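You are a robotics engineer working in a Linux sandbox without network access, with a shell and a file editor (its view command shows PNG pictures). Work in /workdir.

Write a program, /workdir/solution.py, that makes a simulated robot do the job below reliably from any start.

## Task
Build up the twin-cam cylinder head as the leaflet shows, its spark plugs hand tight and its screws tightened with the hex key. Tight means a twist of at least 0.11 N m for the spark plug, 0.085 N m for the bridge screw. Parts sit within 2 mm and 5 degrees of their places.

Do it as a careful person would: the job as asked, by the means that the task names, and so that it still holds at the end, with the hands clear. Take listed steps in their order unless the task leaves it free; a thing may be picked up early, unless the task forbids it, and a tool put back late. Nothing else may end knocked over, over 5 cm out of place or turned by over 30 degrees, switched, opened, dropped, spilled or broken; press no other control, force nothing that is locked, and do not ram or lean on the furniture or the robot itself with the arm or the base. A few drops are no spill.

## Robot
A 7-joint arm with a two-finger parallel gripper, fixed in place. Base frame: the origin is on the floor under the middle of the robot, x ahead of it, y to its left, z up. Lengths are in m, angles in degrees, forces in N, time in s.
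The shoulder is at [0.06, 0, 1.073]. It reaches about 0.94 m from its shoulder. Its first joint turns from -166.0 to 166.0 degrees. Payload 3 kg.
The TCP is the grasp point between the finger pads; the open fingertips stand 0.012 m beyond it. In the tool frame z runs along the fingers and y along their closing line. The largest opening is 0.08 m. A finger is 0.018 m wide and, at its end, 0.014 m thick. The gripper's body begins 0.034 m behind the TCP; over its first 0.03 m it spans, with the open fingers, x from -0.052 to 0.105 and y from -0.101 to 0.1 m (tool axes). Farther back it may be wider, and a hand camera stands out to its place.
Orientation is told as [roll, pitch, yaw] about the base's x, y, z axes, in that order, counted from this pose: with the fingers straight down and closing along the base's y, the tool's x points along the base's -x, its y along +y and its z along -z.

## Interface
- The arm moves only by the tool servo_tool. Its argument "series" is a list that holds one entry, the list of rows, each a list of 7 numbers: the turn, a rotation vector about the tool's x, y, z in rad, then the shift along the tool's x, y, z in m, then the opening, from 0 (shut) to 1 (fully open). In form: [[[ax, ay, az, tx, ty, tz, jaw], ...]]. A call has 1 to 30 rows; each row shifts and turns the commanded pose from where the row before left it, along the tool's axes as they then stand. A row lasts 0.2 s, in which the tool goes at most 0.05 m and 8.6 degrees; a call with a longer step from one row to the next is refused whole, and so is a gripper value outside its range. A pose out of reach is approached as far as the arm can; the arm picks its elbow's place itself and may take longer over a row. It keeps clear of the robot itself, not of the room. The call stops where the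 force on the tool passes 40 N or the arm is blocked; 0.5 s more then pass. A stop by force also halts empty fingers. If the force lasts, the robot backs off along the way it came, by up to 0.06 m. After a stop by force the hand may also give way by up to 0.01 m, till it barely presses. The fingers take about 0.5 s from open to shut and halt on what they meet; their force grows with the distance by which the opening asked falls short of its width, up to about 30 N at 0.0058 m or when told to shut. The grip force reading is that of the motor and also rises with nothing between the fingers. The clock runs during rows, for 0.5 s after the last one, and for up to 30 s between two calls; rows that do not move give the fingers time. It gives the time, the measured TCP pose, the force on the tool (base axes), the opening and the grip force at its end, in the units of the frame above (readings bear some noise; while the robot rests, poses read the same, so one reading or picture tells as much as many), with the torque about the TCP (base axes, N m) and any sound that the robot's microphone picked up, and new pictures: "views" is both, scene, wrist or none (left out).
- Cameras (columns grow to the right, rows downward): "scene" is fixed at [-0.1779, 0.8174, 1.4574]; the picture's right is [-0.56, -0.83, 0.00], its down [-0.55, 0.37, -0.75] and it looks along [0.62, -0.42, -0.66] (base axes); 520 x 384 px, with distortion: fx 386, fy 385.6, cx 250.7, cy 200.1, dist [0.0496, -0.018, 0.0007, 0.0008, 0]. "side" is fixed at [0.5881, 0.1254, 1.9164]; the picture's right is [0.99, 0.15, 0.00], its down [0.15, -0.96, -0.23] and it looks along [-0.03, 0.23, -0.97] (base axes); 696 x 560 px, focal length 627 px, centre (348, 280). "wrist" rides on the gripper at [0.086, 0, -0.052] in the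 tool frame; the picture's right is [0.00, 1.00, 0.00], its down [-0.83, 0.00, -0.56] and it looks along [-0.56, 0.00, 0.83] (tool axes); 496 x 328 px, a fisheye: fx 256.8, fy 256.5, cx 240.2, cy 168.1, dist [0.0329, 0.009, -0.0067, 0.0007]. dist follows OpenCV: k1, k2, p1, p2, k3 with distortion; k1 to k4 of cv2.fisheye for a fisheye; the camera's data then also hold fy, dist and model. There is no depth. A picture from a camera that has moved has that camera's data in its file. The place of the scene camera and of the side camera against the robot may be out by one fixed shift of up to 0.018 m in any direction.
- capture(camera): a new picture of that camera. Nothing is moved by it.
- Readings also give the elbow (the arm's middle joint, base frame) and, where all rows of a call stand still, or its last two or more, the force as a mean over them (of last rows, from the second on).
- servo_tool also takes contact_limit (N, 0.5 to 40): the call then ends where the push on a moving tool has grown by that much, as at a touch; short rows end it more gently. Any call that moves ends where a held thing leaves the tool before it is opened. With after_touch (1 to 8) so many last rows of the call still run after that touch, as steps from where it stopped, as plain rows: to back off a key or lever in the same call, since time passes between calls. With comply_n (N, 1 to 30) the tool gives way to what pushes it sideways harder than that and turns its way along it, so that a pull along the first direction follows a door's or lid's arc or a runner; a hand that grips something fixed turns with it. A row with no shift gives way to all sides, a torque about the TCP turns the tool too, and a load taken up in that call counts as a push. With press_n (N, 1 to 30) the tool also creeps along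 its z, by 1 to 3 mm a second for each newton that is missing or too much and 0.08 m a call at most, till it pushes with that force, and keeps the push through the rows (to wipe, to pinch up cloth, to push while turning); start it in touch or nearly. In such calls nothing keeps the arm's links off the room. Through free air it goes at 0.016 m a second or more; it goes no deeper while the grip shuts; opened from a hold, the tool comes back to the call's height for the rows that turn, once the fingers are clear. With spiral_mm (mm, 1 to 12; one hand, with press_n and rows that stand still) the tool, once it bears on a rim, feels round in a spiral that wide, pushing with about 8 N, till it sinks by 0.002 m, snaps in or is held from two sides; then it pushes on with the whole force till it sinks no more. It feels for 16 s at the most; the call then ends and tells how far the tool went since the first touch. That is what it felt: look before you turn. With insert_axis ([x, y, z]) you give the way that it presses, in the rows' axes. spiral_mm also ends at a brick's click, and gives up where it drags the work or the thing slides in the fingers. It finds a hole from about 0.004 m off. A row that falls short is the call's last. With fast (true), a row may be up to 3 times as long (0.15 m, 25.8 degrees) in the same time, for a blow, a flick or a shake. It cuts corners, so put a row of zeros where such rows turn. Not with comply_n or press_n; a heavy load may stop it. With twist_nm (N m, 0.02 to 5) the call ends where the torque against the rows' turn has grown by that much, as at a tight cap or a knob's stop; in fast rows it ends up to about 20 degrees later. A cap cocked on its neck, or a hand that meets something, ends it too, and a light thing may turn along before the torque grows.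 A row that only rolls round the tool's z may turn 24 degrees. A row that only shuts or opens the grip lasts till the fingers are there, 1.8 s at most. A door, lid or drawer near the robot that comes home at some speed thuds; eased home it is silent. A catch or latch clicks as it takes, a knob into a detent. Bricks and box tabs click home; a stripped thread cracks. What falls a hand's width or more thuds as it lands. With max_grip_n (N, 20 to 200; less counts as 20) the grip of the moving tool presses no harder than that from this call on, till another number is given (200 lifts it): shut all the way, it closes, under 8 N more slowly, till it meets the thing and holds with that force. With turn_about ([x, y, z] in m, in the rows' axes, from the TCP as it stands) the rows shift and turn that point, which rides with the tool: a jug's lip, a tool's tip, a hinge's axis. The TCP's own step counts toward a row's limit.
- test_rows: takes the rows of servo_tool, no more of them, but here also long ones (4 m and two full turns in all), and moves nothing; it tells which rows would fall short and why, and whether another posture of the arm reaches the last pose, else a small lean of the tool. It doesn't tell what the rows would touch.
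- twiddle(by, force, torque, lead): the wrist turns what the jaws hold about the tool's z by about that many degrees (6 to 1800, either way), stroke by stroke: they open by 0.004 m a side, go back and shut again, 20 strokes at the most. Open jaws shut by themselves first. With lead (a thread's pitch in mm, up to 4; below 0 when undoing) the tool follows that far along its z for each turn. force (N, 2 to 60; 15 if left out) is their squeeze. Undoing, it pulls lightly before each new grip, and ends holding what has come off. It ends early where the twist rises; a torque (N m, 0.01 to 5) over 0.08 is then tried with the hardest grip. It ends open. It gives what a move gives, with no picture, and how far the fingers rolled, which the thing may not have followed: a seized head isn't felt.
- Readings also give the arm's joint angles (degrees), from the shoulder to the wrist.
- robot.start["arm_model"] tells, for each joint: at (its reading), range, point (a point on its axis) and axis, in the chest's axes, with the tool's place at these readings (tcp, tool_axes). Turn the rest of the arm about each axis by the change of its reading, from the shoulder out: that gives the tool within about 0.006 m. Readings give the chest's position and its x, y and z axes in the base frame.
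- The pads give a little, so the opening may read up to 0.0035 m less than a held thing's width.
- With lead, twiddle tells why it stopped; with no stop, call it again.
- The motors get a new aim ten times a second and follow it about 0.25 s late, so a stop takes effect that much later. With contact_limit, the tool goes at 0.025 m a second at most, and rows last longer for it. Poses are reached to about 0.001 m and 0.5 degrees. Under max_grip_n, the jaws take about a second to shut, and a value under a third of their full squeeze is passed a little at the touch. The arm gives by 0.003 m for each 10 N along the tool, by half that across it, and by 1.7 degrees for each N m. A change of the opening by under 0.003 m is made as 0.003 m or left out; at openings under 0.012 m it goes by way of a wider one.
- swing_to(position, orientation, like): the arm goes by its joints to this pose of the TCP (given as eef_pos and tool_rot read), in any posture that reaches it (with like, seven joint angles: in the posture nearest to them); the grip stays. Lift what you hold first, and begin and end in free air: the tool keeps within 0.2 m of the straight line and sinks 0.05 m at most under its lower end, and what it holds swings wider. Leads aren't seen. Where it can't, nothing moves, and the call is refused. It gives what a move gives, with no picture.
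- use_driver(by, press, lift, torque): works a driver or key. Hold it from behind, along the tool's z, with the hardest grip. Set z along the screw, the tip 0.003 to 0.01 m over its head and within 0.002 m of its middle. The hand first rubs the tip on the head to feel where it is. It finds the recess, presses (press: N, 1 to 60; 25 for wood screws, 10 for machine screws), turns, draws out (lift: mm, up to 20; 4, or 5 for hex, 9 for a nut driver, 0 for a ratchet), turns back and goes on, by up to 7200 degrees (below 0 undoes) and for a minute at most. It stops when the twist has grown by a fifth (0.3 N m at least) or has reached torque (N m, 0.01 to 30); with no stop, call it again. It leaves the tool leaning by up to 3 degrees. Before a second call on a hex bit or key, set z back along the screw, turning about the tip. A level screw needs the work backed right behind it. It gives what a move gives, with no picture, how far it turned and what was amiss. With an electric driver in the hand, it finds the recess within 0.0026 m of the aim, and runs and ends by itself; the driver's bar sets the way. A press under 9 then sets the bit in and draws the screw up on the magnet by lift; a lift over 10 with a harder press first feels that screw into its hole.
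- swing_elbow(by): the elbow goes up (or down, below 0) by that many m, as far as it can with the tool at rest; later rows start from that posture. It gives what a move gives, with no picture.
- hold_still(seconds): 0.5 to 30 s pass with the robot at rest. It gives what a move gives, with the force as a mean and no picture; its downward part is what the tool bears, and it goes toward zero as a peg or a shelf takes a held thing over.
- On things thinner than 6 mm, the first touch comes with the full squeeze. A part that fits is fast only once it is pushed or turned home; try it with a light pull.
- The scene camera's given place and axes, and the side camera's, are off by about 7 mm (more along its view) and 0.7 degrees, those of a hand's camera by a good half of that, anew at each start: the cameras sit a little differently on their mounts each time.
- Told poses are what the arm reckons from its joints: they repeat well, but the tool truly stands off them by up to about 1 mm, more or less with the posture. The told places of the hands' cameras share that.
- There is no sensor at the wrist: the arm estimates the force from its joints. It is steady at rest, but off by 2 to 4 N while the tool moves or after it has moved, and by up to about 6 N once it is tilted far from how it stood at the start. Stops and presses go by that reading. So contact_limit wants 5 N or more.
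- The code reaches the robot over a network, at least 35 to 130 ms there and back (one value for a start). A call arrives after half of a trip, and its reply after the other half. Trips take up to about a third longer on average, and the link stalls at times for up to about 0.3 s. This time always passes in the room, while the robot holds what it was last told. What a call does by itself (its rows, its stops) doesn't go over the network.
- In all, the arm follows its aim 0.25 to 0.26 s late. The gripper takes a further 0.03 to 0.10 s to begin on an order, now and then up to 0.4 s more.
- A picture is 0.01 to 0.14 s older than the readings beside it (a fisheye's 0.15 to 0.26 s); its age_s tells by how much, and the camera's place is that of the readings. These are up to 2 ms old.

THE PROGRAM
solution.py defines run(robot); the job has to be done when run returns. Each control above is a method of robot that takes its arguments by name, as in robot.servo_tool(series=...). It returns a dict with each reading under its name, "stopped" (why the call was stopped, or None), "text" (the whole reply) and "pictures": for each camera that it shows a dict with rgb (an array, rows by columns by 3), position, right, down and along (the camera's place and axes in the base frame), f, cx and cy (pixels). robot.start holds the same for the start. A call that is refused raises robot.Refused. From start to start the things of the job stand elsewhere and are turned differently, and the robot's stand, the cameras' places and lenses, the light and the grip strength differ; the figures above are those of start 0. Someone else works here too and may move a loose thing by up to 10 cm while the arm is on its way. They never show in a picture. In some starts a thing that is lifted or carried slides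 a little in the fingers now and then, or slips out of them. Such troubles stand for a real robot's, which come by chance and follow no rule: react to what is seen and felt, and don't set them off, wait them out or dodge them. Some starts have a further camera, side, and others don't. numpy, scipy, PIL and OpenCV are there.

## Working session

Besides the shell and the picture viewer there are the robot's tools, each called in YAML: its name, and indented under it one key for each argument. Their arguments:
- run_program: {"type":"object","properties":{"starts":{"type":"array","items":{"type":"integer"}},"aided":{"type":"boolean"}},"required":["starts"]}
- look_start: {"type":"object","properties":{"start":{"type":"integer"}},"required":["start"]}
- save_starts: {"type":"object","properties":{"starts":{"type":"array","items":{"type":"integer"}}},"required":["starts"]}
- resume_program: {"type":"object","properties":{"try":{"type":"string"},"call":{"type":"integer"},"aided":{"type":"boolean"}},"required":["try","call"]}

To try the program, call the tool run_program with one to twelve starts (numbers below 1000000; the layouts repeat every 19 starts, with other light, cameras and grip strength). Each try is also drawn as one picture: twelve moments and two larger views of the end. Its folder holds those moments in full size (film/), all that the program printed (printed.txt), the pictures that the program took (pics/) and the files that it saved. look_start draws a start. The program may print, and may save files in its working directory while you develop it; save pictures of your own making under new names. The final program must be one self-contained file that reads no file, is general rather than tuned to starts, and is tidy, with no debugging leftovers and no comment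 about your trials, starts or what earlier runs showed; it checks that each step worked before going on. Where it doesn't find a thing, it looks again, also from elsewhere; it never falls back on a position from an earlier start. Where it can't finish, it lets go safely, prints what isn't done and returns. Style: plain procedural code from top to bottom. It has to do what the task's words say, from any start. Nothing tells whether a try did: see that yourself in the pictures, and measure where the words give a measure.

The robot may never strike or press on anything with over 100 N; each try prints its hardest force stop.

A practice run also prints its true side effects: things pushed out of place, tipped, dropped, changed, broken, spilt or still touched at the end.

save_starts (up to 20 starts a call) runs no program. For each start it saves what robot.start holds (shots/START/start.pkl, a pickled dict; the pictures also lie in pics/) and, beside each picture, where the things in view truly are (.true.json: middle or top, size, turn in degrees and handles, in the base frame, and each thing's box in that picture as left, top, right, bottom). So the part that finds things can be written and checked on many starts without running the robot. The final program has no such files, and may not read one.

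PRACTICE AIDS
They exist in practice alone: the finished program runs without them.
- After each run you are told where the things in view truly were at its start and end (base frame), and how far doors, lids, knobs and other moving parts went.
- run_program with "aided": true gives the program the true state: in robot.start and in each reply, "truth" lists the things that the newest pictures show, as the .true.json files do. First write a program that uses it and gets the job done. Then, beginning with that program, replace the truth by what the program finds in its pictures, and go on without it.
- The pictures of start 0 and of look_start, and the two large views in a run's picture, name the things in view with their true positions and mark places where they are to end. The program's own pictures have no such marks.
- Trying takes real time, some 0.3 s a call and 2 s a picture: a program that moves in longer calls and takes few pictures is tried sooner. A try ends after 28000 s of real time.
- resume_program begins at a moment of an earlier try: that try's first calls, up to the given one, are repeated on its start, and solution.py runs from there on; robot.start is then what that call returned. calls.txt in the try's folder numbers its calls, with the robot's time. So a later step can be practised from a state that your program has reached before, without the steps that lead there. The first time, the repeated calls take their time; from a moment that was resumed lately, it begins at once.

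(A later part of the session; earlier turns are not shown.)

```bash
cd /workdir; cat src/75_drag* src/80_job*
```

```text
# ---------------------------------------------------------------- things that cannot be lifted where they lie

def plan_drag(thing, to_go):
    """The first of up to three straight drags with the fingers that bring a thing to where it can be lifted."""
    kind, maps, points = thing['kind'], surroundings(thing), surface_of(thing['kind'])
    spacing = (0.015, 0.0055) if kind in RODS else (0.02, 0.02)         # what rolls is dragged nearly along its axis
    moves = [(a, b) for a in (-1, 0, 1) for b in (-1, 0, 1) if a or b and kind not in RODS]
    axes = turn(Z, heading(thing['pose'][:3, 2 if kind in RODS else 0]))[:3, :2] * spacing
    firm = relief(0.001, thing, kinds=set(SHAPES) - set(ROUND))         # small parts may be pushed aside, at a cost
    least = min(headroom(firm, thing['pose'][None], points)[0], 0) - 0.001
    lifting = np.where([grip['use'] <= CARRY for grip in GRIPS[kind]], to_go, np.inf)
    own, tools = grip_costs(kind, thing['pose'], (FIT, CARRY, DRAG, PRESS), maps)
    costs, reached = {(0, 0): own}, {(0, 0): dict(cost=0)}
    for _ in range(3):
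        lifts = []
        for cell, before in list(reached.items()):
            for a, b in moves:
                along = costs[cell]
                for n in range(1, 9):
                    last, end = (cell[0] + (n - 1) * a, cell[1] + (n - 1) * b), (cell[0] + n * a, cell[1] + n * b)
                    if end not in costs:
                        pose = shift(axes @ end) @ thing['pose']
                        free, clear = (headroom(terrain, pose[None], points)[0] > least for terrain in (firm, maps[1]))
                        free &= inward(middle_of(kind, pose)) > -0.005
                        costs[end] = grip_costs(kind, pose, (FIT, CARRY, DRAG, PRESS), maps, free)[0] + (0 if clear else 12)
                    along = np.maximum(along, costs[end])
                    if np.isinf(along.min()):
                        break
                    plan = dict(thing=thing, grip=GRIPS[kind][along.argmin()], tool=tools[along.argmin()], step=shift(axes @ end))
                    plan = {**plan, **before, 'cost': before['cost'] + 6 + along.min() + 0.3 * n}
                    if plan['cost'] < reached.setdefault(end, plan)['cost']:
                        reached[end] = plan
                    lifts.append(dict(plan, cost=plan['cost'] + (costs[end] + lifting).min() + 4 * np.isinf(costs[last] + lifting).all()))
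        best = min(lifts, key=lambda plan: plan['cost'], default=dict(cost=np.inf))
        if np.isfinite(best['cost']):
            break
    return best


def drag(plan):
    thing, grip = plan['thing'], plan['grip']
    if not approach(thing, plan['tool'], grip['opening']):
        return
    start = arm['pose']
    if grip['use'] == PRESS:
        push_down(8, still(3) + rows_along([plan['step'] @ start], 0.006))
    else:
        set_jaws(0)
        send(rows_along([shift(0, 0, 0.002) @ plan['step'] @ start], 0.005), contact_limit=20)
        set_jaws(grip['opening'])
    thing['pose'] = shift(*(arm['pose'] - start)[:2, 3], 0) @ thing['pose']
    arm['failed'].append(start)
    rise(0.04, way_out(start))
    find_again(thing)


def carried_over(value, toll):
    """For each spot, the best of these values less the tolls on the way to it."""
    for n in range(160):
        value = np.maximum(value, cv2.dilate(value, cv2.getStructuringElement((cv2.MORPH_CROSS, cv2.MORPH_RECT)[n % 2], (3, 3))) - toll)
    return value


def prospects(thing, to_go):
    """As a function of places: how easily a thing can be slid from there to a spot where the hand can take it."""
    kind, maps, places, gap = thing['kind'], surroundings(thing), apply(room['head'], SPOTS), gaps(thing, 0.001)
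    rest = max(STOCK[kind][1][kind in CAMS:], key=lambda rest: rest[2, :3] @ thing['pose'][2, :3])
    flat = turn(Z, heading((thing['pose'] @ inverse(rest))[:3, 0])) @ rest
    toll = 0.005 * (3 + 3 * (gap < 0.03) + 8 * (gap < 0.013) + 22 * (gap < 0.006) + 30 * (gap == 0)
                    + 600 * np.clip(radius(places) - 0.87, 0, 1) + 30 * (inward(places) < 0))
    away = np.linalg.norm((places - middle_of(kind, thing['pose']))[..., :2], axis=2)
    ease, value = carried_over(-9.0 * (away > 0.005), toll), np.full(gap.shape, -8.0)
    cells = 6 * np.argwhere(((inward(places) > 0.02) & (away > 0.04))[::6, ::6])
    for cell in sorted(map(tuple, cells), key=lambda cell: -ease[cell]):
        if ease[cell] < (value + ease).max():
            break
        pose = shift(places[cell]) @ flat
        if headroom(maps[8], pose[None], surface_of(kind))[0] > -0.003:
            value[cell] = max(-8, -0.05 * (grip_costs(kind, pose, (FIT, CARRY), maps)[0] + to_go).min())
    value = np.float32(carried_over(value, toll) + 9)
    return lambda places: sample(value, (apply(inverse(room['head']), places) - SPOTS[0, 0])[..., :2] / 0.005)


def shaft_is_clear(tips, turns, among):
    """Whether the key's shaft is clear of these things, for rows of places of its tip and a turn of the key for each row."""
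    ring = np.array([(*point, 0.1) for point in [(0, 0), *circle(0.0036, 6)]])
    origins = tips[:, :, None] + (ring @ turns.transpose(0, 2, 1))[:, None]
    clear = np.ones(tips.shape[:2], bool)
    for thing in among:
        if np.linalg.norm(thing['pose'][:3, 3] - tips[0, 0]) < 0.14 + size_of(thing['kind']) / 2:
            ways = -turns[:, None, None, :, 2] @ thing['pose'][:3, :3]
            clear &= cast(SHAPES[thing['kind']], apply(inverse(thing['pose']), origins), ways)[0].min(2) > 0.1
    return clear


def pushed_ends(thing, tips):
    """Where the two ends of a thing are, step by step, as the key's tip goes along each of these level paths."""
    outline = apply(thing['pose'], corners_of(thing['kind']))[:, :2]
    middle, size, yaw = cv2.minAreaRect(np.float32(outline))
    along = turn(Z, yaw + 90 * (size[1] > size[0]))[:2, 0] * (max(size) / 2 - 0.35 * min(size))
    ends, trail, step = np.tile([middle - along, middle + along], (len(tips), 1, 1)), [], tips[:, 1] - tips[:, 0]
    for tip in tips.transpose(1, 0, 2):
        axis = ends[:, 1] - ends[:, 0]
        at = np.clip(((tip - ends[:, 0]) * axis).sum(1) / (axis ** 2).sum(1), 0, 1)[:, None]
        away = ends[:, 0] + at * axis - tip
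        depth = np.maximum(0, 0.35 * min(size) + 0.0026 - np.linalg.norm(away, axis=1, keepdims=True))
        rub = step - unit(away) * (step * unit(away)).sum(1, keepdims=True)
        push = unit(away) * depth + unit(rub) * np.minimum(np.linalg.norm(rub, axis=1, keepdims=True), 0.4 * depth)
        ends = ends + push[:, None] * (np.stack([1 - at, at], 1) / ((1 - at) ** 2 + at ** 2)[:, None])
        ends = ends.mean(1, keepdims=True) + unit(ends[:, 1:] - ends[:, :1]) * np.linalg.norm(along) * [[-1], [1]]
        trail.append(ends)
    return np.stack(trail, 1)


def plan_stroke(thing, value, held):
    """The best way to push a thing a little toward a better place with the tip of the key, which is held in this way."""
    kind, maps, best = thing['kind'], surroundings(of_kind('key')[0]), dict(gain=0.003)
    middle, others = middle_of(kind, thing['pose']), [other for other in things if other is not thing and other['kind'] != 'key']
    ways, reach = circle(1, 24), size_of(kind) / 2
    offsets, lengths = np.linspace(-reach, reach, 17), np.arange(-reach - 0.01, 0.03, 0.002)
    paths = (middle[:2] + ways[:, None, None] * lengths[:, None] + (ways[:, ::-1] * [-1, 1])[:, None, None] * offsets[:, None, None]).reshape(-1, len(lengths), 2)
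    ends = np.pad(pushed_ends(thing, paths), [(0, 0)] * 3 + [(0, 1)])
    values = (0.5 * value(ends.mean(2)) + 0.5 * value(ends).mean(2)).reshape(len(ways), len(offsets), -1)
    gains = minimum_filter1d(values - values[..., :1], 3, axis=1).reshape(len(paths), -1)
    paths = np.pad(paths, [(0, 0), (0, 0), (0, 1)], constant_values=apply(thing['pose'], corners_of(kind))[:, 2].min() + 0.0015)
    turns = np.array([(turn(Z, azimuth(middle) + yaw) @ turn(Y, lean))[:3, :3]
                      for lean in (0, 10, 20, 30, 42) for yaw in range(0, 360, 45 if lean else 360)])
    spins = np.array([turn(Z, spin) @ shift(-TIP) @ inverse(held) for spin in range(0, 360, 30)])
    for i in np.argsort(-gains.max(1)):
        if gains[i].max() < 1.2 * best['gain']:
            break
        tips = paths[i] + 0.0026 * np.hypot(turns[:, 0, 2], turns[:, 1, 2])[:, None, None] * Z
        free, off_it, strokes = shaft_is_clear(tips, turns, others), shaft_is_clear(tips, turns, [thing]), []
        for n in range(len(turns)):
            first = off_it[n].argmin() - 2
            room_for = np.append(free[n, first:], False).argmin()
            if first >= 0 and room_for > 3 and gains[i, first:first + room_for].max() > 1.2 * best['gain']:
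                last = first + gains[i, first:first + room_for].argmax()
                strokes += [(last, [frame(turns[n], tips[n, j]) @ spin for j in (first, last)]) for spin in spins]
        if strokes:
            tools = np.array([stroke[1] for stroke in strokes]).reshape(-1, 4, 4)
            costs = tool_costs(tools, np.full(len(tools), 0.0165), maps)
            costs[headroom(maps[4], tools, apply(held, SHAPES['key'][0]['corners'])) < 0.003] = np.inf
            nets = gains[i, [stroke[0] for stroke in strokes]] / (1 + costs.reshape(-1, 2).max(1) / 20)
            if nets.max() > best['gain']:
                last, tools = strokes[nets.argmax()]
                best = dict(gain=nets.max(), thing=thing, tools=tools, step=shift((ends[i, last] - ends[i, 0]).mean(0)))
    return best


def best_stroke(kind, to_go, held):
    return max((plan_stroke(thing, prospects(thing, to_go), held) for thing in loose(kind)), key=lambda plan: plan['gain'])


def rake(kind, to_go):
    """Push a thing out with the key's tip, stroke by stroke, till the fingers can take it."""
    for grip in GRIPS['key'][:8:2]:
        if 'thing' in best_stroke(kind, to_go, inverse(grip['pose'])):
            break
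    else:
        for thing in loose(kind):
            find_again(thing)
        raise Trouble('the %s lies where neither the hand nor the key gets at it' % kind)
    gauge_key(fetch('key', room['head'] @ shift(0, 0, 0.26), (FIT, CARRY), [other is grip for other in GRIPS['key']]))
    for _ in range(15):
        plan = best_stroke(kind, to_go, arm['held'])
        if 'thing' not in plan:
            break
        (start, end), thing, back = plan['tools'], plan['thing'], shift(0.03 * (plan['tools'][0] @ arm['held'])[:3, 2])
        arm['aim'] = start
        travel(back @ start)
        make_room(start)
        if lower(start) < 0.003:
            send(rows_along([end], 0.002), contact_limit=8)
            thing['pose'] = plan['step'] @ thing['pose']
        arm['failed'].append(start)
        move(back @ arm['pose'])
        find_again(thing)
        if best_pick(loose(kind), to_go)['cost'] < 18:
            break
    put_aside()


def dislodge(candidates, to_go):
    plan = min((plan_drag(thing, to_go) for thing in candidates), key=lambda plan: plan['cost'])
    if np.isfinite(plan['cost']):
        drag(plan)
    elif candidates[0]['kind'] == 'key':
        raise Lost('the key lies where the hand cannot get at it')
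    else:
        rake(candidates[0]['kind'], to_go)


# ---------------------------------------------------------------- the job

# In the leaflet's order: the kind, its seat in the head's frame, the height over the seat at which it is let go of,
# and how deep it has gone in by then.
PARTS = ([('plug', (x, 0, -0.012), 0.006, 0.006) for x in (-PLUG_X, PLUG_X)]
         + [('large tappet', (x, CAM_Y, -0.0146), 0.004, 0.0106) for x in BORE_X]
         + [('small tappet', (x, -CAM_Y, -0.0146), 0.004, 0.0106) for x in BORE_X]
         + [('inlet cam', (0, CAM_Y, WALL), 0, 0.011), ('exhaust cam', (0, -CAM_Y, WALL), 0, 0.011)]
         + [('bridge', (x, 0, WALL), 0, 0.0085) for x in (-WALL_X, WALL_X)]
         + [('screw', (x, y, 0.0207), 0.009, 0.0108) for x in (-WALL_X, WALL_X) for y in (-SCREW_Y, SCREW_Y)])
TEETH = {'inlet cam': -1.3, 'exhaust cam': 1.3}       # a camshaft's roll at which a gap of its sprocket is on top
DRIVEN = 0.0067         # how far the key's tip goes below the top of a loose screw as it drives that home


def recover():
    """After a mishap: look for what has been dropped, or put down what is held so that it is taken anew."""
    arm['failed'].append(arm['aim'])
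    thing = arm['load']
    if has_slipped():
        pose = arm['pose'] @ arm['held']
        thing['pose'], arm['load'] = shift(0, 0, room['bench'] - middle_of(thing['kind'], pose)[2]) @ pose, None
        set_jaws(arm['grip']['opening'])
        find_again(thing)
    elif thing and thing['kind'] != 'key':
        put_aside()


def persist(step, *arguments):
    for tries in range(6):
        try:
            if tries:
                recover()
            return step(*arguments)
        except Trouble as trouble:
            print('Trying again:', trouble)
    raise Lost('a step failed again and again')


def is_seated(thing, seat, views):
    """Whether a thing's pose, as these pictures gave it, is that of its seat. Of a screw only the head shows, and a camshaft may be rolled."""
    kind, points = thing['kind'], corners_of(thing['kind'])
    if kind == 'screw' or kind in CAMS:
        points = [0.028 * Z] if kind == 'screw' else [-0.1 * X, 0.1 * X]
    elif angle(seat[:3, 2], thing['pose'][:3, 2]) > 5.5:
        return False
    return all(seeming_shift(view, points, upright(kind, seat), thing['pose']) < 0.002 for view in views)


def sits(thing, seat):
    """Whether a picture shows a thing in its seat."""
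    thing['pose'], cam = upright(thing['kind'], seat), look()
    return refit([cam], thing, 0.001, 1) > 0.4 and is_seated(thing, seat, [cam])


def second_look(thing, seat):
    """The same from several sides. If the thing is not in its seat, this finds where it is."""
    cams, tries = pictures_of(middle_of(thing['kind'], seat), 0.2, 3), []
    for height in (0, 0.005, 0.01):
        thing['pose'] = upright(thing['kind'], shift(0, 0, height) @ seat)
        refit(cams, thing, 0.003, 5, (9, 6, 4))
        if thing['kind'] in CAMS:
            fit_roll(cams, thing, range(-60, 61, 15))
        tries.append((refit(cams, thing, 0.001, 2), thing['pose']))
    share, thing['pose'] = max(tries, key=lambda item: item[0])
    if share < 0.4 and not thing['fitted']:
        find_again(thing)
    return share >= 0.4 and is_seated(thing, seat, cams)


def press_home(thing, seat):
    """Press a thing down with the shut fingertips; tells whether it then stands at its seat's height."""
    thing['pose'] = seat
    costs, tools = grip_costs(thing['kind'], seat, (PRESS,), surroundings(thing))
    tool = arm['aim'] = tools[costs.argmin()]
    travel(shift(0, 0, 0.04) @ tool)
    set_jaws(0)
    move(shift(0, 0, 0.02) @ tool)
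    high = lower(shift(0, 0, -0.003) @ tool, 8) - 0.003
    if high > 0.0015:
        push_down(22)
        high = arm['pose'][2, 3] - tool[2, 3]
    rise(0.04)
    return abs(high) < 0.0015


def tighten_plug(plug, seat):
    """Screw a plug in with the fingers; tells whether it has come tight at its seat's height."""
    top = posture(apply(seat, 0.064 * Z), 45)
    travel(shift(0, 0, 0.04) @ top)
    set_jaws(0.04)
    lower(top)
    for _ in range(6):
        stopped = call('twiddle', by=1800, force=15, torque=0.2, lead=1.25)['stopped']
        if stopped:
            break
    set_jaws(0.04)
    rise(0.05)
    return bool(stopped) and (sits(plug, seat) or second_look(plug, seat))


def place(kind, seat, drop, depth):
    """Put a part of this kind into its seat, unless one that has been lost has fallen in by itself."""
    thing = dict(kind=kind, pose=seat, fitted=True)
    if kind in missing() and second_look(thing, seat):
        things.append(thing)
        thing['fitted'] = False
    else:
        tool = fetch(kind, shift(0, 0, drop) @ seat)
        thing = arm['load']
        insert(tool, depth)
    return thing


def gauge_roll(thing, seat):
    """How far a camshaft in its bearings is rolled. Its lobes have told that roughly, and the twenty teeth of its sprocket tell it finely."""
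    roll = heading((inverse(seat) @ thing['pose'])[1:3, 1])
    cam = pictures_of(apply(seat, -0.112 * X), 0.14, 1, seat[:3, :3] @ (1, 0, -0.6))[0]
    rims = circle(0.0243, 120) + grid(0.0015, 0.0015, 0.0003).reshape(-1, 1, 3)[..., :2]
    pixels = project(cam, apply(seat, np.insert(rims, 0, -0.112, axis=2)))
    light = hues(sample(cam['rgb'], pixels))[2]
    ripple = np.clip(light - gaussian_filter1d(light, 3, mode='wrap'), -0.15, 0.15) * sample(cam['clear'], pixels)
    wave = max(ripple @ np.exp(2j * np.pi * np.arange(120) / 6), key=abs)
    if abs(wave) > 3:
        roll += wrap(np.angle(wave, deg=True) + 20 * (TEETH[thing['kind']] - roll)) / 20
    thing['pose'] = seat @ turn(X, roll)
    return roll


def roll_back(thing, seat):
    """Turn a camshaft that lies in its bearings till its lobes stand as they should."""
    plan, pose = best_pick([thing], grip_costs(thing['kind'], seat, (FIT,), surroundings(thing))[0]), thing['pose']
    if np.isfinite(plan['cost']) and approach(thing, plan['tool'], GRIPS[thing['kind']][plan['number']]['opening']):
        grasp(thing, plan['number'])
        send(rows_along([shift(0, 0, 0.001) @ seat @ inverse(pose) @ arm['pose']]) + still())
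        let_go()


def confirm(thing, seat):
    """Whether a part that has just been put in sits as it should."""
    if thing['kind'] not in CAMS:
        return (sits if thing['kind'] in RODS else press_home)(thing, seat) or second_look(thing, seat)
    for _ in range(4):
        if not second_look(thing, seat):
            break
        if abs(gauge_roll(thing, seat)) < 3:
            return True
        roll_back(thing, seat)
    return False


def install(kind, seat, drop, depth):
    """Fit a part of this kind, anew if it does not come to sit as it should."""
    rest, fall = (shift(0, 0, drop) @ seat, 0) if kind == 'plug' else (seat, drop)      # a plug rests on its thread at first
    for _ in range(4):
        thing = persist(place, kind, rest, fall, depth)
        if persist(confirm, thing, rest):
            break
    else:
        raise Lost('the %s does not come to sit in its place' % kind)
    if kind == 'plug':
        thing['tight'] = any(persist(tighten_plug, thing, seat) for _ in range(2))
    forget(thing)
    things.append(dict(thing, pose=seat, fitted=True))
    arm.update(failed=[], blocked=[])


def hold_key(screw):
    """Get the key into the hand so that it sits straight there."""
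    for _ in range(3):
        fetch('key', room['head'] @ shift(0, -SCREW_Y, 0.18))
        gauge_key(posture(apply(screw['pose'], 0.168 * Z), 90))
        off, askew = apart(arm['held'], inverse(arm['grip']['pose']))
        if off < 0.007 and askew < 3.5:
            return
        put_aside()
    raise Trouble('the key does not sit straight in the fingers')


def tighten_screw(screw, spin):
    """Drive a screw home with the key; tells whether it has come tight, with the tip where it belongs."""
    hold_key(screw)
    top, tip = apply(screw['pose'], 0.0306 * Z), apply(arm['held'], TIP)
    tools = [posture(top + 0.0065 * Z, spin, lean) @ shift(-tip) for lean in np.arange(0, 5, 0.25)]
    stretches = np.linalg.norm(chain(solve_joints(tools)[0])[2][:, 5] - SHOULDER, axis=1)
    tool = arm['aim'] = tools[np.argmin(np.maximum(stretches, STRETCH))]       # it leans only as much as the reach calls for
    travel(shift(0, 0, 0.01) @ tool)
    settle(tool)
    for _ in range(8):
        stopped = call('use_driver', by=3600, press=10, lift=5, torque=0.25)['stopped']
        if stopped or has_slipped():
            break
        if angle(arm['pose'][:3, 2], tool[:3, 2]) > 1.5:
            pivot = apply(arm['pose'], tip)
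            send(rows_along([shift(pivot) @ swing(arm['pose'][:3, 2], tool[:3, 2]) @ shift(-pivot) @ arm['pose']]))
    end = arm['pose']       # on its way out the key is rocked about its shaft, so that it does not stick
    send(rows_along([end @ turn(Z, -0.5 - 2 * (n % 2)) @ shift(0, 0, -0.0012 * n) for n in range(1, 16)]))
    check_grip()
    miss = apply(end, tip) - (top - DRIVEN * Z)
    return 'twist' in (stopped or '') and np.linalg.norm(miss[:2]) < 0.0045 and -0.005 < miss[2] < 0.003


def key_is_home():
    return any(key is not arm['load'] and np.linalg.norm(key['pose'][:3, 3] - apply(stand['pose'], HOSTS['stand'][0][0])) < 0.008
               and abs(key['pose'][:3, 0] @ turn(Z, room['key yaw'])[:3, 0]) > 0.9
               for key in of_kind('key') for stand in of_kind('stand'))


def return_key():
    if not key_is_home():
        stand = loose('stand')[0]['pose']
        stow(fetch('key', shift(apply(stand, HOSTS['stand'][0][0])) @ turn(Z, room['key yaw']), (FIT, CARRY)))


def prepare():
    persist(find_head)
    persist(take_stock, FIRST_ROWS)
    if missing():
        persist(take_stock, SECOND_ROWS)
    room['key yaw'] = heading(loose('key')[0]['pose'][:3, 0])
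    room['spread'] = apply(inverse(room['head']), [middle_of(thing['kind'], thing['pose']) for thing in things])[:, :2]


def fitted(kind):
    return [thing for thing in of_kind(kind) if thing['fitted']]


def build():
    for kind, spot, drop, depth in PARTS:
        seat = room['head'] @ shift(spot)
        if not any(apart(thing['pose'], seat)[0] < 0.005 for thing in fitted(kind)):
            install(kind, seat, drop, depth)
    for spin in 2 * (135, 60, 170, 100, 25):        # where the key misses a recess, it comes back turned another way
        for screw in fitted('screw'):
            screw['tight'] = screw.get('tight') or persist(tighten_screw, screw, spin)


def check_camshafts():
    """The later work may have rolled a camshaft in its bearings."""
    for kind, spot, _, _ in PARTS:
        if kind in CAMS and not all(persist(confirm, thing, room['head'] @ shift(spot)) for thing in fitted(kind)):
            print('Not done: the %s is not known to lie as it should' % kind)


def wind_up():
    """Put down whatever is still in the hand, and take the hand clear."""
    if arm['load'] and not has_slipped():
        put_aside()
    if 'head' in room:
        travel(posture(apply(room['head'], (0, -0.1, 0.25)), 0))


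def report():
    for kind in dict.fromkeys(part[0] for part in PARTS):
        short = STOCK[kind][0] - len(fitted(kind))
        slack = sum(not thing.get('tight') for thing in fitted(kind)) if kind in RODS else 0
        if short or slack:
            print('Not done: %s, %d not fitted and %d not known to be tight' % (kind, short, slack))
    if 'key yaw' not in room or not key_is_home():
        print('Not done: the key is not known to be back in its stand')


def attempt(step, *arguments):
    """Whether a step could be carried through."""
    try:
        step(*arguments)
        return True
    except (Lost, Trouble) as reason:
        print('Stopped:', reason)
        return False


def run(robot):
    start_up(robot)
    if attempt(prepare):
        attempt(build)
        attempt(persist, return_key)
        attempt(check_camshafts)
    if not attempt(persist, wind_up) and arm['load']:
        attempt(lower, shift(0, 0, room['bench'] - arm['pose'][2, 3]) @ arm['pose'])
        attempt(let_go)
    report()
```

```bash
cd /workdir; cat dev/ed.py dev/t73.py dev/t84.py; cat dev/debug.py | head -120; ls runs | tail -15
```

```text
def sub(f,a,b,n=1):
    import glob
    f=glob.glob('/workdir/src/'+f+'*')[0]
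    s=open(f).read(); assert s.count(a)>=1,(f,a)
    assert n==0 or s.count(a)==1,('many',f,a)
    open(f,'w').write(s.replace(a,b))
def cut(f,a,b,new=''):
    """replace from a up to (not including) b; b None = end"""
    import glob
    f=glob.glob('/workdir/src/'+f+'*')[0]
    s=open(f).read(); i=s.index(a); j=len(s) if b is None else s.index(b,i+1)
    open(f,'w').write(s[:i]+new+s[j:])
from lib import *
import os
for pat in sys.argv[1:]:
  for d in sorted(glob.glob('/workdir/runs/%s_*'%pat)):
    cams={}; br={}; tap=[]
    fs=sorted(glob.glob(d+'/c[0-9]*.pkl'))
    for f in fs[-12:]:
        cam,(a,r,t),truth=pickle.load(open(f,'rb'))
        for x in truth:
            p=apply(inverse(r['head']),np.array(x['centre']))*1000
            if 'camshaft' in x['name']: cams[x['name'][:2]]=(x['tilt'],p.round(1).tolist())
            if 'bearing' in x['name']: br[np.sign(p[0])]=(x['tilt'],p.round(1).tolist())
    print(os.path.basename(d),cams,list(br.values()))
from lib import *
import os,re
CASES=[('028_start19',612,(191,93)),('031_start59',642,(359,97)),('031_start61',779,(111,21)),('030_start51',469,(-1,89)),('031_start54',559,(-102,-94)),('030_start62',663,(-135,-36)),('031_start44',563,(99,-106)),('031_start84',592,(157,-154))]
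def pics(run): return sorted(int(f[-8:-4]) for f in glob.glob('/workdir/runs/%s/c[0-9]*.pkl'%run))
def hf(p): return (1000*apply(inverse(room['head']),p)).round(0)
if __name__=='__main__':
  ims=[]
  for run,n,xy in CASES:
    m=max(k for k in pics(run) if k<n); cam=state(run+'/',m)
    t=min(of_kind('screw'),key=lambda t:np.linalg.norm(hf(t['pose'][:3,3])[:2]-xy))
    print(run,m,hf(t['pose'][:3,3]),(room['head'][:3,:3].T@t['pose'][:3,2]).round(2))
    ims.append(label(draw(cam,[(apply(t['pose'],outline_among(t,t['pose'])(apply(inverse(t['pose']),cam['pose'][:3,3]))[:,:3]),(0,255,0))],1.5,(420,420)),run))
  sheet(ims,4)
# ---- dev only
import pickle, base64, zlib, time, traceback
np.set_printoptions(suppress=True, linewidth=200)
_S = dict(calls=0, t=0, depth=0, truth=[], cp=0)
_log = open('log.txt', 'a')
_all = open('all.txt', 'a')
_print = print
def log(*a):
    _print('%4d %5.0f' % (_S['calls'], _S['t']), '  ' * _S['depth'], *a, file=_log, flush=True)
def print(*a):
    _print(_S['calls'], *a); log('PRINT', *a)
def save(name, obj):
    pickle.dump(obj, open(name + '.pkl', 'wb'))
def mm(v):
    return np.round(np.array(v) * 1000, 1)
def unpack(s):
    return pickle.loads(zlib.decompress(base64.b64decode(s)))
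def bare():
    memo = {id(t): {k: v for k, v in t.items() if k != 'mapped'} for t in things}
    a = {k: v for k, v in arm.items() if k != 'robot'}
    if a.get('load'): a['load'] = memo.get(id(a['load']))
    return a, dict(room), list(memo.values())
def checkpoint():
    save('cp_%d' % _S['calls'], bare() + (_S['calls'],)); log('CHECKPOINT')
def restore(robot, cp):
    arm.update(cp[0], robot=robot); room.update(cp[1]); things[:] = cp[2]; _S['calls'] = cp[3]
    take_readings(robot.start); arm.setdefault('blocked', [])
def tail(r):
    return ' | '.join(l for l in r['text'].split('\n') if not l.startswith(('chest', 'elbow', 'joint angles', 'tool_rot', 'eef', 'wrist_f', 't:', 'truth', 'torque', 'mean force', 'gripper', 'joints allow', 'opening', 'hardest press', 'stops so far'))).replace('the force on the tool', 'force')[:200]
_call = call
def call(name, **k):
    _S['calls'] += 1
    try: r = _call(name, **k)
    except Trouble as e:
        log('REFUSED', name, e); raise
    _S['t'] = r.get('t', _S['t'])
    if 'truth' in r and r.get('pictures'): _S['truth'] = r['truth']
    _print(_S['calls'], name, '%.1f' % _S['t'], show(arm['pose']), 'rot', np.round(r.get('tool_rot', 0), 1), 'F', arm['force'], 'T', r.get('torque'), 'open %.1f' % (arm['opening'] * 1000), 'g', r.get('gripper_force'), 'J', arm['joints'].round().astype(int), {a: b for a, b in k.items() if a != 'series'}, len(k['series'][0]) if 'series' in k else '', tail(r), file=_all, flush=True)
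    if r.get('stopped') or name != 'servo_tool' or 'press_n' in k: log('*', name, show(arm['pose']), 'F', arm['force'], tail(r))
    return r
def show(v):
    if isinstance(v, np.ndarray) and v.shape == (4, 4) and 'head' in room:
        h = inverse(room['head']) @ v
        return '<%.1f %.1f %.1f|%.2f %.2f %.2f>' % (*(h[:3, 3] * 1000), *h[:3, 2])
    if isinstance(v, dict) and 'kind' in v: return v['kind'] + show(v['pose'])
    if isinstance(v, dict) and 'use' in v: return 'grip(use %d w %.0f)' % (v['use'], v['width'] * 1000)
    if isinstance(v, dict) and 'rgb' in v: return 'cam%s' % v.get('n')
    if isinstance(v, dict): return '{' + ' '.join('%s=%s' % (k, show(x)) for k, x in v.items()) + '}'
    if isinstance(v, (list, tuple)): return '[' + ' '.join(show(x) for x in v[:4]) + ']'
    if isinstance(v, (float, np.floating)): return '%.4g' % v
    if isinstance(v, np.ndarray): return str(v.round(3)) if v.size < 4 else '..'
    return str(v)
_look = look
def look(*a):
    cam = _look(*a); cam['n'] = _S['calls']
    save('c%04d' % _S['calls'], (dict(cam, rgb=None, clear=None), bare(), _S['truth']))
    return cam
_NAME = {'plug': 'spark plug', 'inlet cam': 'inlet camshaft', 'exhaust cam': 'exhaust camshaft', 'bridge': 'bearing bridge', 'screw': 'bridge screw'}
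def versus(kind, pose):
    c = [t for t in _S['truth'] if t['name'] == _NAME.get(kind, kind) or kind == 'key' == t['name'][-3:]]
    if not c: return ''
    m = middle_of(kind, pose); t = min(c, key=lambda t: np.linalg.norm(m - t['centre']))
    return 'TRUE-me %s tilt %s me %.1f' % (mm(room['head'][:3, :3].T @ (t['centre'] - m)), t.get('tilt'), angle(pose[:3, 2], Z))
def traced(name, after=None):
    f = globals()[name]
    def g(*a, **k):
        if not after: log(name, *map(show, a))
        _S['depth'] += 1
        try: r = f(*a, **k)
        finally: _S['depth'] -= 1
        if after or r is not None: log(name, '->', show(r), after(*a) if after else '')
        return r
    globals()[name] = g
for _n in ('install fetch approach insert set_down stow put_aside find_again look_round take_stock drag rake press_home tighten_plug tighten_screw hold_key return_key recover wind_up').split():
    traced(_n)
traced('refit', lambda v, t, *a: show(t) + ' ' + show(v) + ' ' + versus(t['kind'], t['pose']))
traced('gauge', lambda c: show(c) + ' ' + versus(arm['load']['kind'], arm['pose'] @ arm['held']) + ' held-nominal ' + str(mm((arm['held'] - inverse(arm['grip']['pose']))[:3, 3])))
traced('lower', lambda g, *a: show(arm['pose']) + ' off ' + str(mm((arm['pose'] - g)[:3, 3])) + ' F ' + str(arm['force']))
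traced('grasp', lambda t, n: show(arm['grip']) + ' n%d open %.1f' % (n, arm['opening'] * 1000))
for _n in ('best_pick', 'plan_drag', 'plan_stroke', 'sits', 'second_look', 'find_head', 'measure_head', 'match_deck'): traced(_n, lambda *a: '')
traced('gauge_roll', lambda t, s: versus(t['kind'], t['pose']))
traced('roll_back')
traced('search', lambda *a: 'missing ' + str(missing()))
_forget = forget
def forget(t):
    log('forget', show(t)); _forget(t)
_add_thing = add_thing
def add_thing(cams, t):
    log('FOUND', show(t), versus(t['kind'], t['pose'])); _add_thing(cams, t)
_persist = persist
def persist(*a):
    if not arm['load'] or a[0].__name__ == 'g': checkpoint()
    return _persist(*a)
_run = run
CP = None
def run(robot):
    global start_up, prepare
    try:
        if CP:
            start_up = lambda robot: restore(robot, CP)
            if 'spread' in CP[1]: prepare = lambda: None
        _run(robot)
    except Exception:
        log(traceback.format_exc()); print(traceback.format_exc()[-400:])
    print('end t=%.0f cpu=%.0f' % (_S['t'], time.process_time()))
030_start60
030_start62
030_start65
031_start44
031_start45
031_start53
031_start54
031_start55
031_start56
031_start59
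031_start61
031_start66
031_start68
031_start76
031_start84
```

```bash
cd /workdir; grep -h 'press_home' runs/031*/printed.txt | head -20; cat dev/lg; cat dev/fake.py
```

```text
#!/bin/bash
# lg run from to [grep -v pattern]
awk -v a=$2 -v b=$3 '$1>=a && $1<=b' /workdir/runs/$1*/log.txt | grep -v "CHECKP\|fetch\|approach -> True\|search -> None missing \[\]\|set_down\|\* servo_tool.*stopped in row [0-9]*: \(the \)\?force${4:+\\|$4}" | sed 's/joints allow[^|]*| //; s/  */ /g; s/-\?0\.00\([ >]\)/0\1/g; s/1\.00\([ >]\)/1\1/g; s/\[0\. 0\. 1\.\]//; s/ F \[[^]]*\]//' | cut -c1-${W:-170}
# offline dry run of the job's logic with perfect perception
from t50 import *
import t50, lib, os, traceback
G=lib.__dict__
def hs(p):
    h=inverse(room['head'])@p; return '(%d,%d,%d|%.1f %.1f %.1f)'%(*(h[:3,3]*1000),*h[:3,2])
OUT=[]
def say(*a): OUT.append(' '.join(map(str,a)))
def fsend(rows,**o):
    P=arm['pose']; tr=[]
    for r in rows:
        P=P@frame(place=r[3:6])@nudge([0,0,0,*r[:3]]); tr.append(P)
    j,ok=solve_joints([P],[arm['joints']])
    if not ok[0]:
        j,ok=solve_joints([P])
        if not ok[0]:
            miss=np.linalg.norm(chain(j)[0][0,:3,3]-P[:3,3])
            if miss>0.006: say('UNREACH%.0f'%(miss*1000),hs(P),[f.name for f in traceback.extract_stack()[-5:-1]])
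    arm.update(pose=P,joints=j[0],opening=max(arm['jaw']*0.08,arm['width'] if arm['load'] else 0))
    return dict(stopped=None)
def fcall(name,**k):
    if name in('twiddle','use_driver'):
        if name=='use_driver': arm['pose']=shift(0,0,-0.0117)@arm['pose']
        return dict(stopped='twist')
    if name=='swing_elbow': arm['joints']=solve_joints([arm['pose']])[0][0]
    say(name); return dict(stopped=None)
def fgrasp(thing,n):
    g=GRIPS[thing['kind']][n]; arm.update(load=thing,grip=g,number=n,held=inverse(g['pose']),width=g['width'],opening=g['width'],jaw=0)
    say(thing['kind'][:3]+('' if g['use']==FIT else '~'))
def flower(goal,limit=6):
    fsend(rows_along([goal])); return 0.003-0.003*(limit==6)+arm['pose'][2,3]-goal[2,3] if limit!=6 else 0.0
def ffind(thing):
    k=thing['kind']
    if k in TAPPETS+RODS:
        m=middle_of(k,thing['pose']); a=thing['pose'][:3,2]
        if k in TAPPETS: thing['pose']=shift(*m[:2],room['bench'])@frame(room['head'][:3,:3])
        if k in RODS and m[2]<room['bench']+0.014 and lies_flat(thing): thing['pose']=shift(*m[:2],room['bench'])@turn(Z,heading(a))@STOCK[k][1][0]
def wrapf(name,f):
    o=G[name]
    def g(*a):
        f(*a); return o(*a)
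    G[name]=g
G.update(send=fsend,call=fcall,look=lambda *a:None,refit=lambda *a,**k:1.0,gauge=lambda c:0.0,grasp=fgrasp,lower=flower,find_again=ffind,locate=lambda *a:1.0,
         sits=lambda t,s:True,gauge_roll=lambda t,s:(G['pictures_of'](apply(s,-0.112*X),0.14,1,s[:3,:3]@(1,0,-0.6)),0.0)[1],fit_roll=lambda *a:0,is_seated=lambda *a:True,print=lambda *a:say('PRINT',*a))
wrapf('drag',lambda p:say('DRAG%d'%p['grip']['use'],p['thing']['kind'],hf(middle_of(p['thing']['kind'],p['thing']['pose']))[:2],(room['head'][:3,:3].T@p['step'][:3,3]*1000).round()[:2],round(p['cost'])))
wrapf('rake',lambda k,_:say('RAKE',k,[hf(middle_of(k,t['pose']))[:2] for t in loose(k)]))
wrapf('stow',lambda t:say('stow'))
wrapf('set_down',lambda t:say('down',hf(t[:3,3])[:2]))
wrapf('pick_up',lambda p:say('ASLANT') if abs(p['way'][:2]).max()>0.1 else 0)
_bs=G['best_stroke']
def bs(k,g,h):
    p=_bs(k,g,h)
    if arm['load'] and arm['load']['kind']=='key': say('s%.2f'%p['gain'])
    return p
G['best_stroke']=bs
_pd=G['plan_drag']
def pd(*a):
    t0=time.time(); p=_pd(*a); say('(%.0fs)'%(time.time()-t0)); return p
G['plan_drag']=pd
SRC={0:'027_start0',1:'026_start20',2:'027_start2',3:'027_start22',4:'027_start23',5:'027_start24',6:'027_start25',7:'027_start26',8:'027_start27',9:'027_start28',10:'026_start29',11:'027_start30',12:'027_start31',14:'027_start14'}
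def first_cp(run): return min(n for n in (int(x.split('_')[-1][:-4]) for x in glob.glob('/workdir/runs/'+run+'/cp_*.pkl')) if n>30)
for d in sorted(glob.glob('/workdir/runs/0[23]*')):
    if int(d.split('/')[-1][:3])>=28 and len(glob.glob(d+'/cp_*.pkl'))>5 and os.path.exists(d+'/cp_0.pkl'): SRC[int(d.split('start')[-1])%19]=d.split('/')[-1]
if __name__=='__main__':
  for l in sys.argv[1:]:
    run=l if '_' in l else SRC.get(int(l))
    if run: cp(run,first_cp(run))
    else:
        cp(SRC[0],first_cp(SRC[0])); m=room['mount']; r,t=pickle.load(open(f'/workdir/dev/det/{l}.pkl','rb')); room.update(r); things[:]=t
        for x in things: x.pop('mapped',None)
        if not of_kind('key'): print(l,'no key'); continue
        room['key yaw']=heading(of_kind('key')[0]['pose'][:3,0]); room['spread']=apply(inverse(room['head']),[middle_of(x['kind'],x['pose']) for x in things])[:,:2]
        arm['pose']=posture(room['head'][:3,3]+0.2*Z,0)
    if run=='027_start25': t=near('screw',(72,-85)); t['pose']=shift(room['head'][:3,:3]@[0.001,-0.001,0.0038])@t['pose']
    t0=time.time(); OUT.clear(); arm['width']=0
    try: G['build'](); G['return_key'](); G['check_camshafts'](); G['wind_up'](); G['report']()
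    except (Lost,Trouble) as e: say('LOST',e)
    except Exception: say(traceback.format_exc())
    print(l,round(time.time()-t0),'s:',' '.join(OUT),flush=True)
```

```bash
cd /workdir; grep -h -B3 'press_home -> False' runs/03[01]*/log.txt | cut -c1-150 | head -60; grep -c 'press_home -> True' runs/031*/log.txt; cd dev; export OMP_NUM_THREADS=1 OPENBLAS_NUM_THREADS=1; python3 t73.py 031; grep -h gauge_roll ../runs/031*/log.txt | cut -c1-120 | head -70
```

```text
 403  1208    CHECKPOINT
 403  1208    press_home small tappet<59.3 -43.3 -13.4|-0.02 -0.00 1.00> <59.5 -43.0 -14.6|0.00 0.00 1.00>
 407  1217      lower -> -0.0003025 <54.6 -38.5 20.0|-0.20 0.16 -0.97> off [ 0.2  1.1 -0.3] F [ 0.1 -1.   1.1]
 408  1218    press_home -> False 
runs/031_start44/log.txt:10
runs/031_start45/log.txt:10
runs/031_start53/log.txt:10
runs/031_start54/log.txt:10
runs/031_start55/log.txt:9
runs/031_start56/log.txt:10
runs/031_start59/log.txt:10
runs/031_start61/log.txt:10
runs/031_start66/log.txt:10
runs/031_start68/log.txt:10
runs/031_start76/log.txt:10
runs/031_start84/log.txt:10
031_start44 {'in': (2, [-13.1, 42.7, 22.4]), 'ex': (1, [-8.3, -42.8, 22.4])} [(0, [-88.1, 0.4, 31.4]), (0, [87.2, 0.2, 31.4])]
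031_start45 {'in': (4, [-13.9, 42.6, 22.0]), 'ex': (1, [-7.9, -43.4, 22.0])} [(0, [-87.9, -0.4, 31.0]), (0, [88.1, -0.5, 31.0])]
031_start53 {'in': (4, [-13.3, 42.8, 22.3]), 'ex': (0, [-6.5, -43.2, 22.3])} [(0, [88.6, -0.4, 31.3]), (0, [-87.4, -0.0, 31.3])]
031_start54 {'in': (1, [-13.8, 43.8, 22.3]), 'ex': (3, [-7.6, -43.2, 22.3])} [(0, [88.0, -0.2, 32.3]), (0, [-88.1, 0.8, 31.3])]
031_start55 {'in': (3, [-13.5, 44.0, 22.3]), 'ex': (0, [-8.1, -42.3, 22.3])} [(0, [88.2, -0.2, 31.3]), (0, [-87.9, 1.1, 31.3])]
031_start56 {'in': (3, [-14.1, 42.8, 22.1]), 'ex': (1, [-7.2, -43.2, 22.1])} [(0, [87.8, -0.4, 31.1]), (0, [-88.2, -0.1, 31.1])]
031_start59 {'in': (3, [-13.9, 42.9, 21.7]), 'ex': (0, [-8.9, -43.1, 21.7])} [(0, [-88.9, -0.1, 30.7]), (0, [87.1, -0.0, 30.7])]
031_start61 {'in': (3, [-13.2, 42.6, 22.2]), 'ex': (0, [-7.7, -43.7, 22.2])} [(0, [-87.5, -0.4, 32.2]), (0, [87.8, -0.7, 32.2])]
031_start66 {'in': (4, [-13.4, 42.5, 22.1]), 'ex': (3, [-7.6, -43.5, 22.1])} [(0, [87.5, -0.6, 31.1]), (0, [-88.5, -0.4, 31.1])]
031_start68 {'in': (3, [-14.3, 42.9, 21.2]), 'ex': (0, [-9.3, -44.0, 21.2])} [(0, [86.8, -0.1, 30.2]), (0, [-89.3, -1.0, 30.2])]
031_start76 {'in': (3, [-14.7, 42.8, 21.8]), 'ex': (1, [-8.9, -43.5, 21.8])} [(0, [-90.3, -0.5, 30.8]), (0, [85.8, -0.9, 30.8])]
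031_start84 {'in': (4, [-12.2, 42.9, 21.8]), 'ex': (1, [-6.8, -43.4, 21.8])} [(0, [-86.6, -0.1, 30.8]), (0, [89.5, 0.1, 30.8])]
 383  1149    gauge_roll -> -1.339 TRUE-me [ 0.2 -0.3 -0.1] tilt 2 me 1.3
 407  1214    gauge_roll -> 0.4625 TRUE-me [-1.2  0.2 -0.1] tilt 1 me 0.5
 756  2734  gauge_roll -> -1.151 TRUE-me [ 0.2 -0.3 -0.1] tilt 2 me 1.2
 765  2768  gauge_roll -> 0.3483 TRUE-me [-1.2  0.2 -0.1] tilt 1 me 0.3
 351  1039    gauge_roll -> -1.354 TRUE-me [-0.5 -0.4 -0.5] tilt 1 me 1.4
 373  1100    gauge_roll -> 0.2139 TRUE-me [-0.8 -0.4 -0.5] tilt 1 me 0.2
 698  2601  gauge_roll -> -3.984 TRUE-me [-0.5 -0.4 -0.5] tilt 1 me 4.0
 715  2655  gauge_roll -> 1.626 TRUE-me [-0.5 -0.4 -0.5] tilt 4 me 1.6
 724  2693  gauge_roll -> 0.4779 TRUE-me [-0.8 -0.4 -0.5] tilt 1 me 0.5
 327   959    gauge_roll -> -1.489 TRUE-me [ 0.  -0.2 -0.2] tilt 1 me 1.5
 351  1022    gauge_roll -> -1.029 TRUE-me [ 0.6 -0.2 -0.2] tilt 0 me 1.0
 633  2230  gauge_roll -> -3.684 TRUE-me [ 0.  -0.2 -0.2] tilt 0 me 3.7
 651  2280  gauge_roll -> -0.7987 TRUE-me [ 0.  -0.2 -0.2] tilt 4 me 0.8
 660  2313  gauge_roll -> -0.6524 TRUE-me [ 0.6 -0.2 -0.2] tilt 0 me 0.7
 397  1152    gauge_roll -> -1.76 TRUE-me [-0.4  0.8 -0.2] tilt 1 me 1.8
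 422  1215    gauge_roll -> 2.128 TRUE-me [-0.5 -0.2 -0.2] tilt 3 me 2.1
 435  1294    gauge_roll -> -4.365 TRUE-me [-0.1  1.  -0.2] tilt 0 me 4.4
 452  1346    gauge_roll -> 1.214 TRUE-me [-0.1  1.  -0.2] tilt 3 me 1.2
 474  1408    gauge_roll -> 0.06611 TRUE-me [-1.   0.7 -0.2] tilt 0 me 0.1
 712  2618  gauge_roll -> 1.16 TRUE-me [-0.1  1.  -0.2] tilt 3 me 1.2
 722  2657  gauge_roll -> 0.3723 TRUE-me [-1.   0.7 -0.2] tilt 0 me 0.4
 337  1012    gauge_roll -> -4.317 TRUE-me [ 0.2 -0.2 -0.4] tilt 1 me 4.3
 363  1090    gauge_roll -> -4.238 TRUE-me [ 0.2 -0.2 -0.4] tilt 1 me 4.2
 380  1139    gauge_roll -> -0.914 TRUE-me [-0.8 -0.2 -0.4] tilt 3 me 0.9
 405  1206    gauge_roll -> -6.668 TRUE-me [-0.1 -0.2 -0.4] tilt 6 me 6.7
 423  1256    gauge_roll -> -18.88 TRUE-me [-1.1 -0.2 -0.4] tilt 1 me 18.9
 441  1309    gauge_roll -> 20.56 TRUE-me [-0.1 -0.2 -0.4] tilt 21 me 20.6
 459  1359    gauge_roll -> 0.3962 TRUE-me [-0.1 -0.2 -0.4] tilt 1 me 0.4
 753  2597  gauge_roll -> -1.053 TRUE-me [-0.8 -0.2 -0.4] tilt 3 me 1.1
 762  2632  gauge_roll -> 0.5656 TRUE-me [-0.1 -0.2 -0.4] tilt 1 me 0.6
 338   990    gauge_roll -> -4.172 TRUE-me [-0.5 -0.1 -0.8] tilt 0 me 4.2
 356  1038    gauge_roll -> -1.788 TRUE-me [-0.5 -0.1 -0.8] tilt 3 me 1.8
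 380  1100    gauge_roll -> -0.1868 TRUE-me [-1.8 -0.1 -0.8] tilt 0 me 0.2
 776  2824  gauge_roll -> -1.022 TRUE-me [-0.5 -0.1 -0.8] tilt 3 me 1.0
 785  2857  gauge_roll -> -0.1458 TRUE-me [-1.8 -0.1 -0.8] tilt 0 me 0.1
 562  1659    gauge_roll -> -0.3014 TRUE-me [ 0.1 -0.4 -0.3] tilt 3 me 0.3
 585  1717    gauge_roll -> 3.56 TRUE-me [-0.6 -0.7 -0.3] tilt 4 me 3.6
 603  1764    gauge_roll -> -0.3748 TRUE-me [-0.6 -0.7 -0.3] tilt 0 me 0.4
1060  3126  gauge_roll -> 1.705 TRUE-me [ 0.1 -0.4 -0.3] tilt 3 me 1.7
1069  3160  gauge_roll -> -0.2542 TRUE-me [-0.6 -0.7 -0.3] tilt 0 me 0.3
 432  1259    gauge_roll -> 4.456 TRUE-me [-0.1 -0.5 -0.4] tilt 9 me 4.5
 458  1342    gauge_roll -> 7.137 TRUE-me [-0.1 -0.5 -0.4] tilt 9 me 7.1
 475  1394    gauge_roll -> -1.485 TRUE-me [-1.1 -0.5 -0.4] tilt 1 me 1.5
 499  1459    gauge_roll -> 2.297 TRUE-me [-0.5 -0.5 -0.4] tilt 3 me 2.3
 797  2752  gauge_roll -> -3.787 TRUE-me [-1.1 -0.5 -0.4] tilt 1 me 3.8
 823  2833  gauge_roll -> -3.516 TRUE-me [-1.1 -0.5 -0.4] tilt 1 me 3.5
 840  2886  gauge_roll -> -0.001594 TRUE-me [-0.1 -0.5 -0.4] tilt 4 me 0.0
 849  2920  gauge_roll -> 2.075 TRUE-me [-0.5 -0.5 -0.4] tilt 3 me 2.1
 358  1022    gauge_roll -> -6.903 TRUE-me [-1.  -0.1 -1.3] tilt 3 me 6.9
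 376  1071    gauge_roll -> -0.5774 TRUE-me [-1.  -0.1 -1.3] tilt 3 me 0.6
 400  1134    gauge_roll -> 3.668 TRUE-me [-1.5 -0.3 -1.3] tilt 4 me 3.7
 418  1183    gauge_roll -> -0.65 TRUE-me [-2.2 -1.  -1.3] tilt 0 me 0.7
 736  2730  gauge_roll -> -0.8177 TRUE-me [-1.  -0.1 -1.3] tilt 3 me 0.8
 745  2764  gauge_roll -> -0.478 TRUE-me [-2.2 -1.  -1.3] tilt 0 me 0.5
 331   980    gauge_roll -> -0.6362 TRUE-me [-1.3 -0.2 -0.7] tilt 4 me 0.6
 355  1045    gauge_roll -> 0.9515 TRUE-me [-1.8 -0.5 -0.7] tilt 1 me 1.0
 773  2766  gauge_roll -> -0.8414 TRUE-me [-1.3 -0.2 -0.7] tilt 3 me 0.8
 782  2800  gauge_roll -> 0.5534 TRUE-me [-1.8 -0.5 -0.7] tilt 1 me 0.6
 451  1315    gauge_roll -> -2.99 TRUE-me [ 1.2 -0.1 -0.7] tilt 1 me 3.0
 474  1379    gauge_roll -> -1.602 TRUE-me [ 0.3 -0.4 -0.7] tilt 1 me 1.6
1128  4264  gauge_roll -> -3.606 TRUE-me [ 1.2 -0.1 -0.7] tilt 1 me 3.6
1145  4318  gauge_roll -> 1.979 TRUE-me [ 1.2 -0.1 -0.7] tilt 4 me 2.0
1154  4353  gauge_roll -> -1.645 TRUE-me [ 0.3 -0.4 -0.7] tilt 1 me 1.6
```

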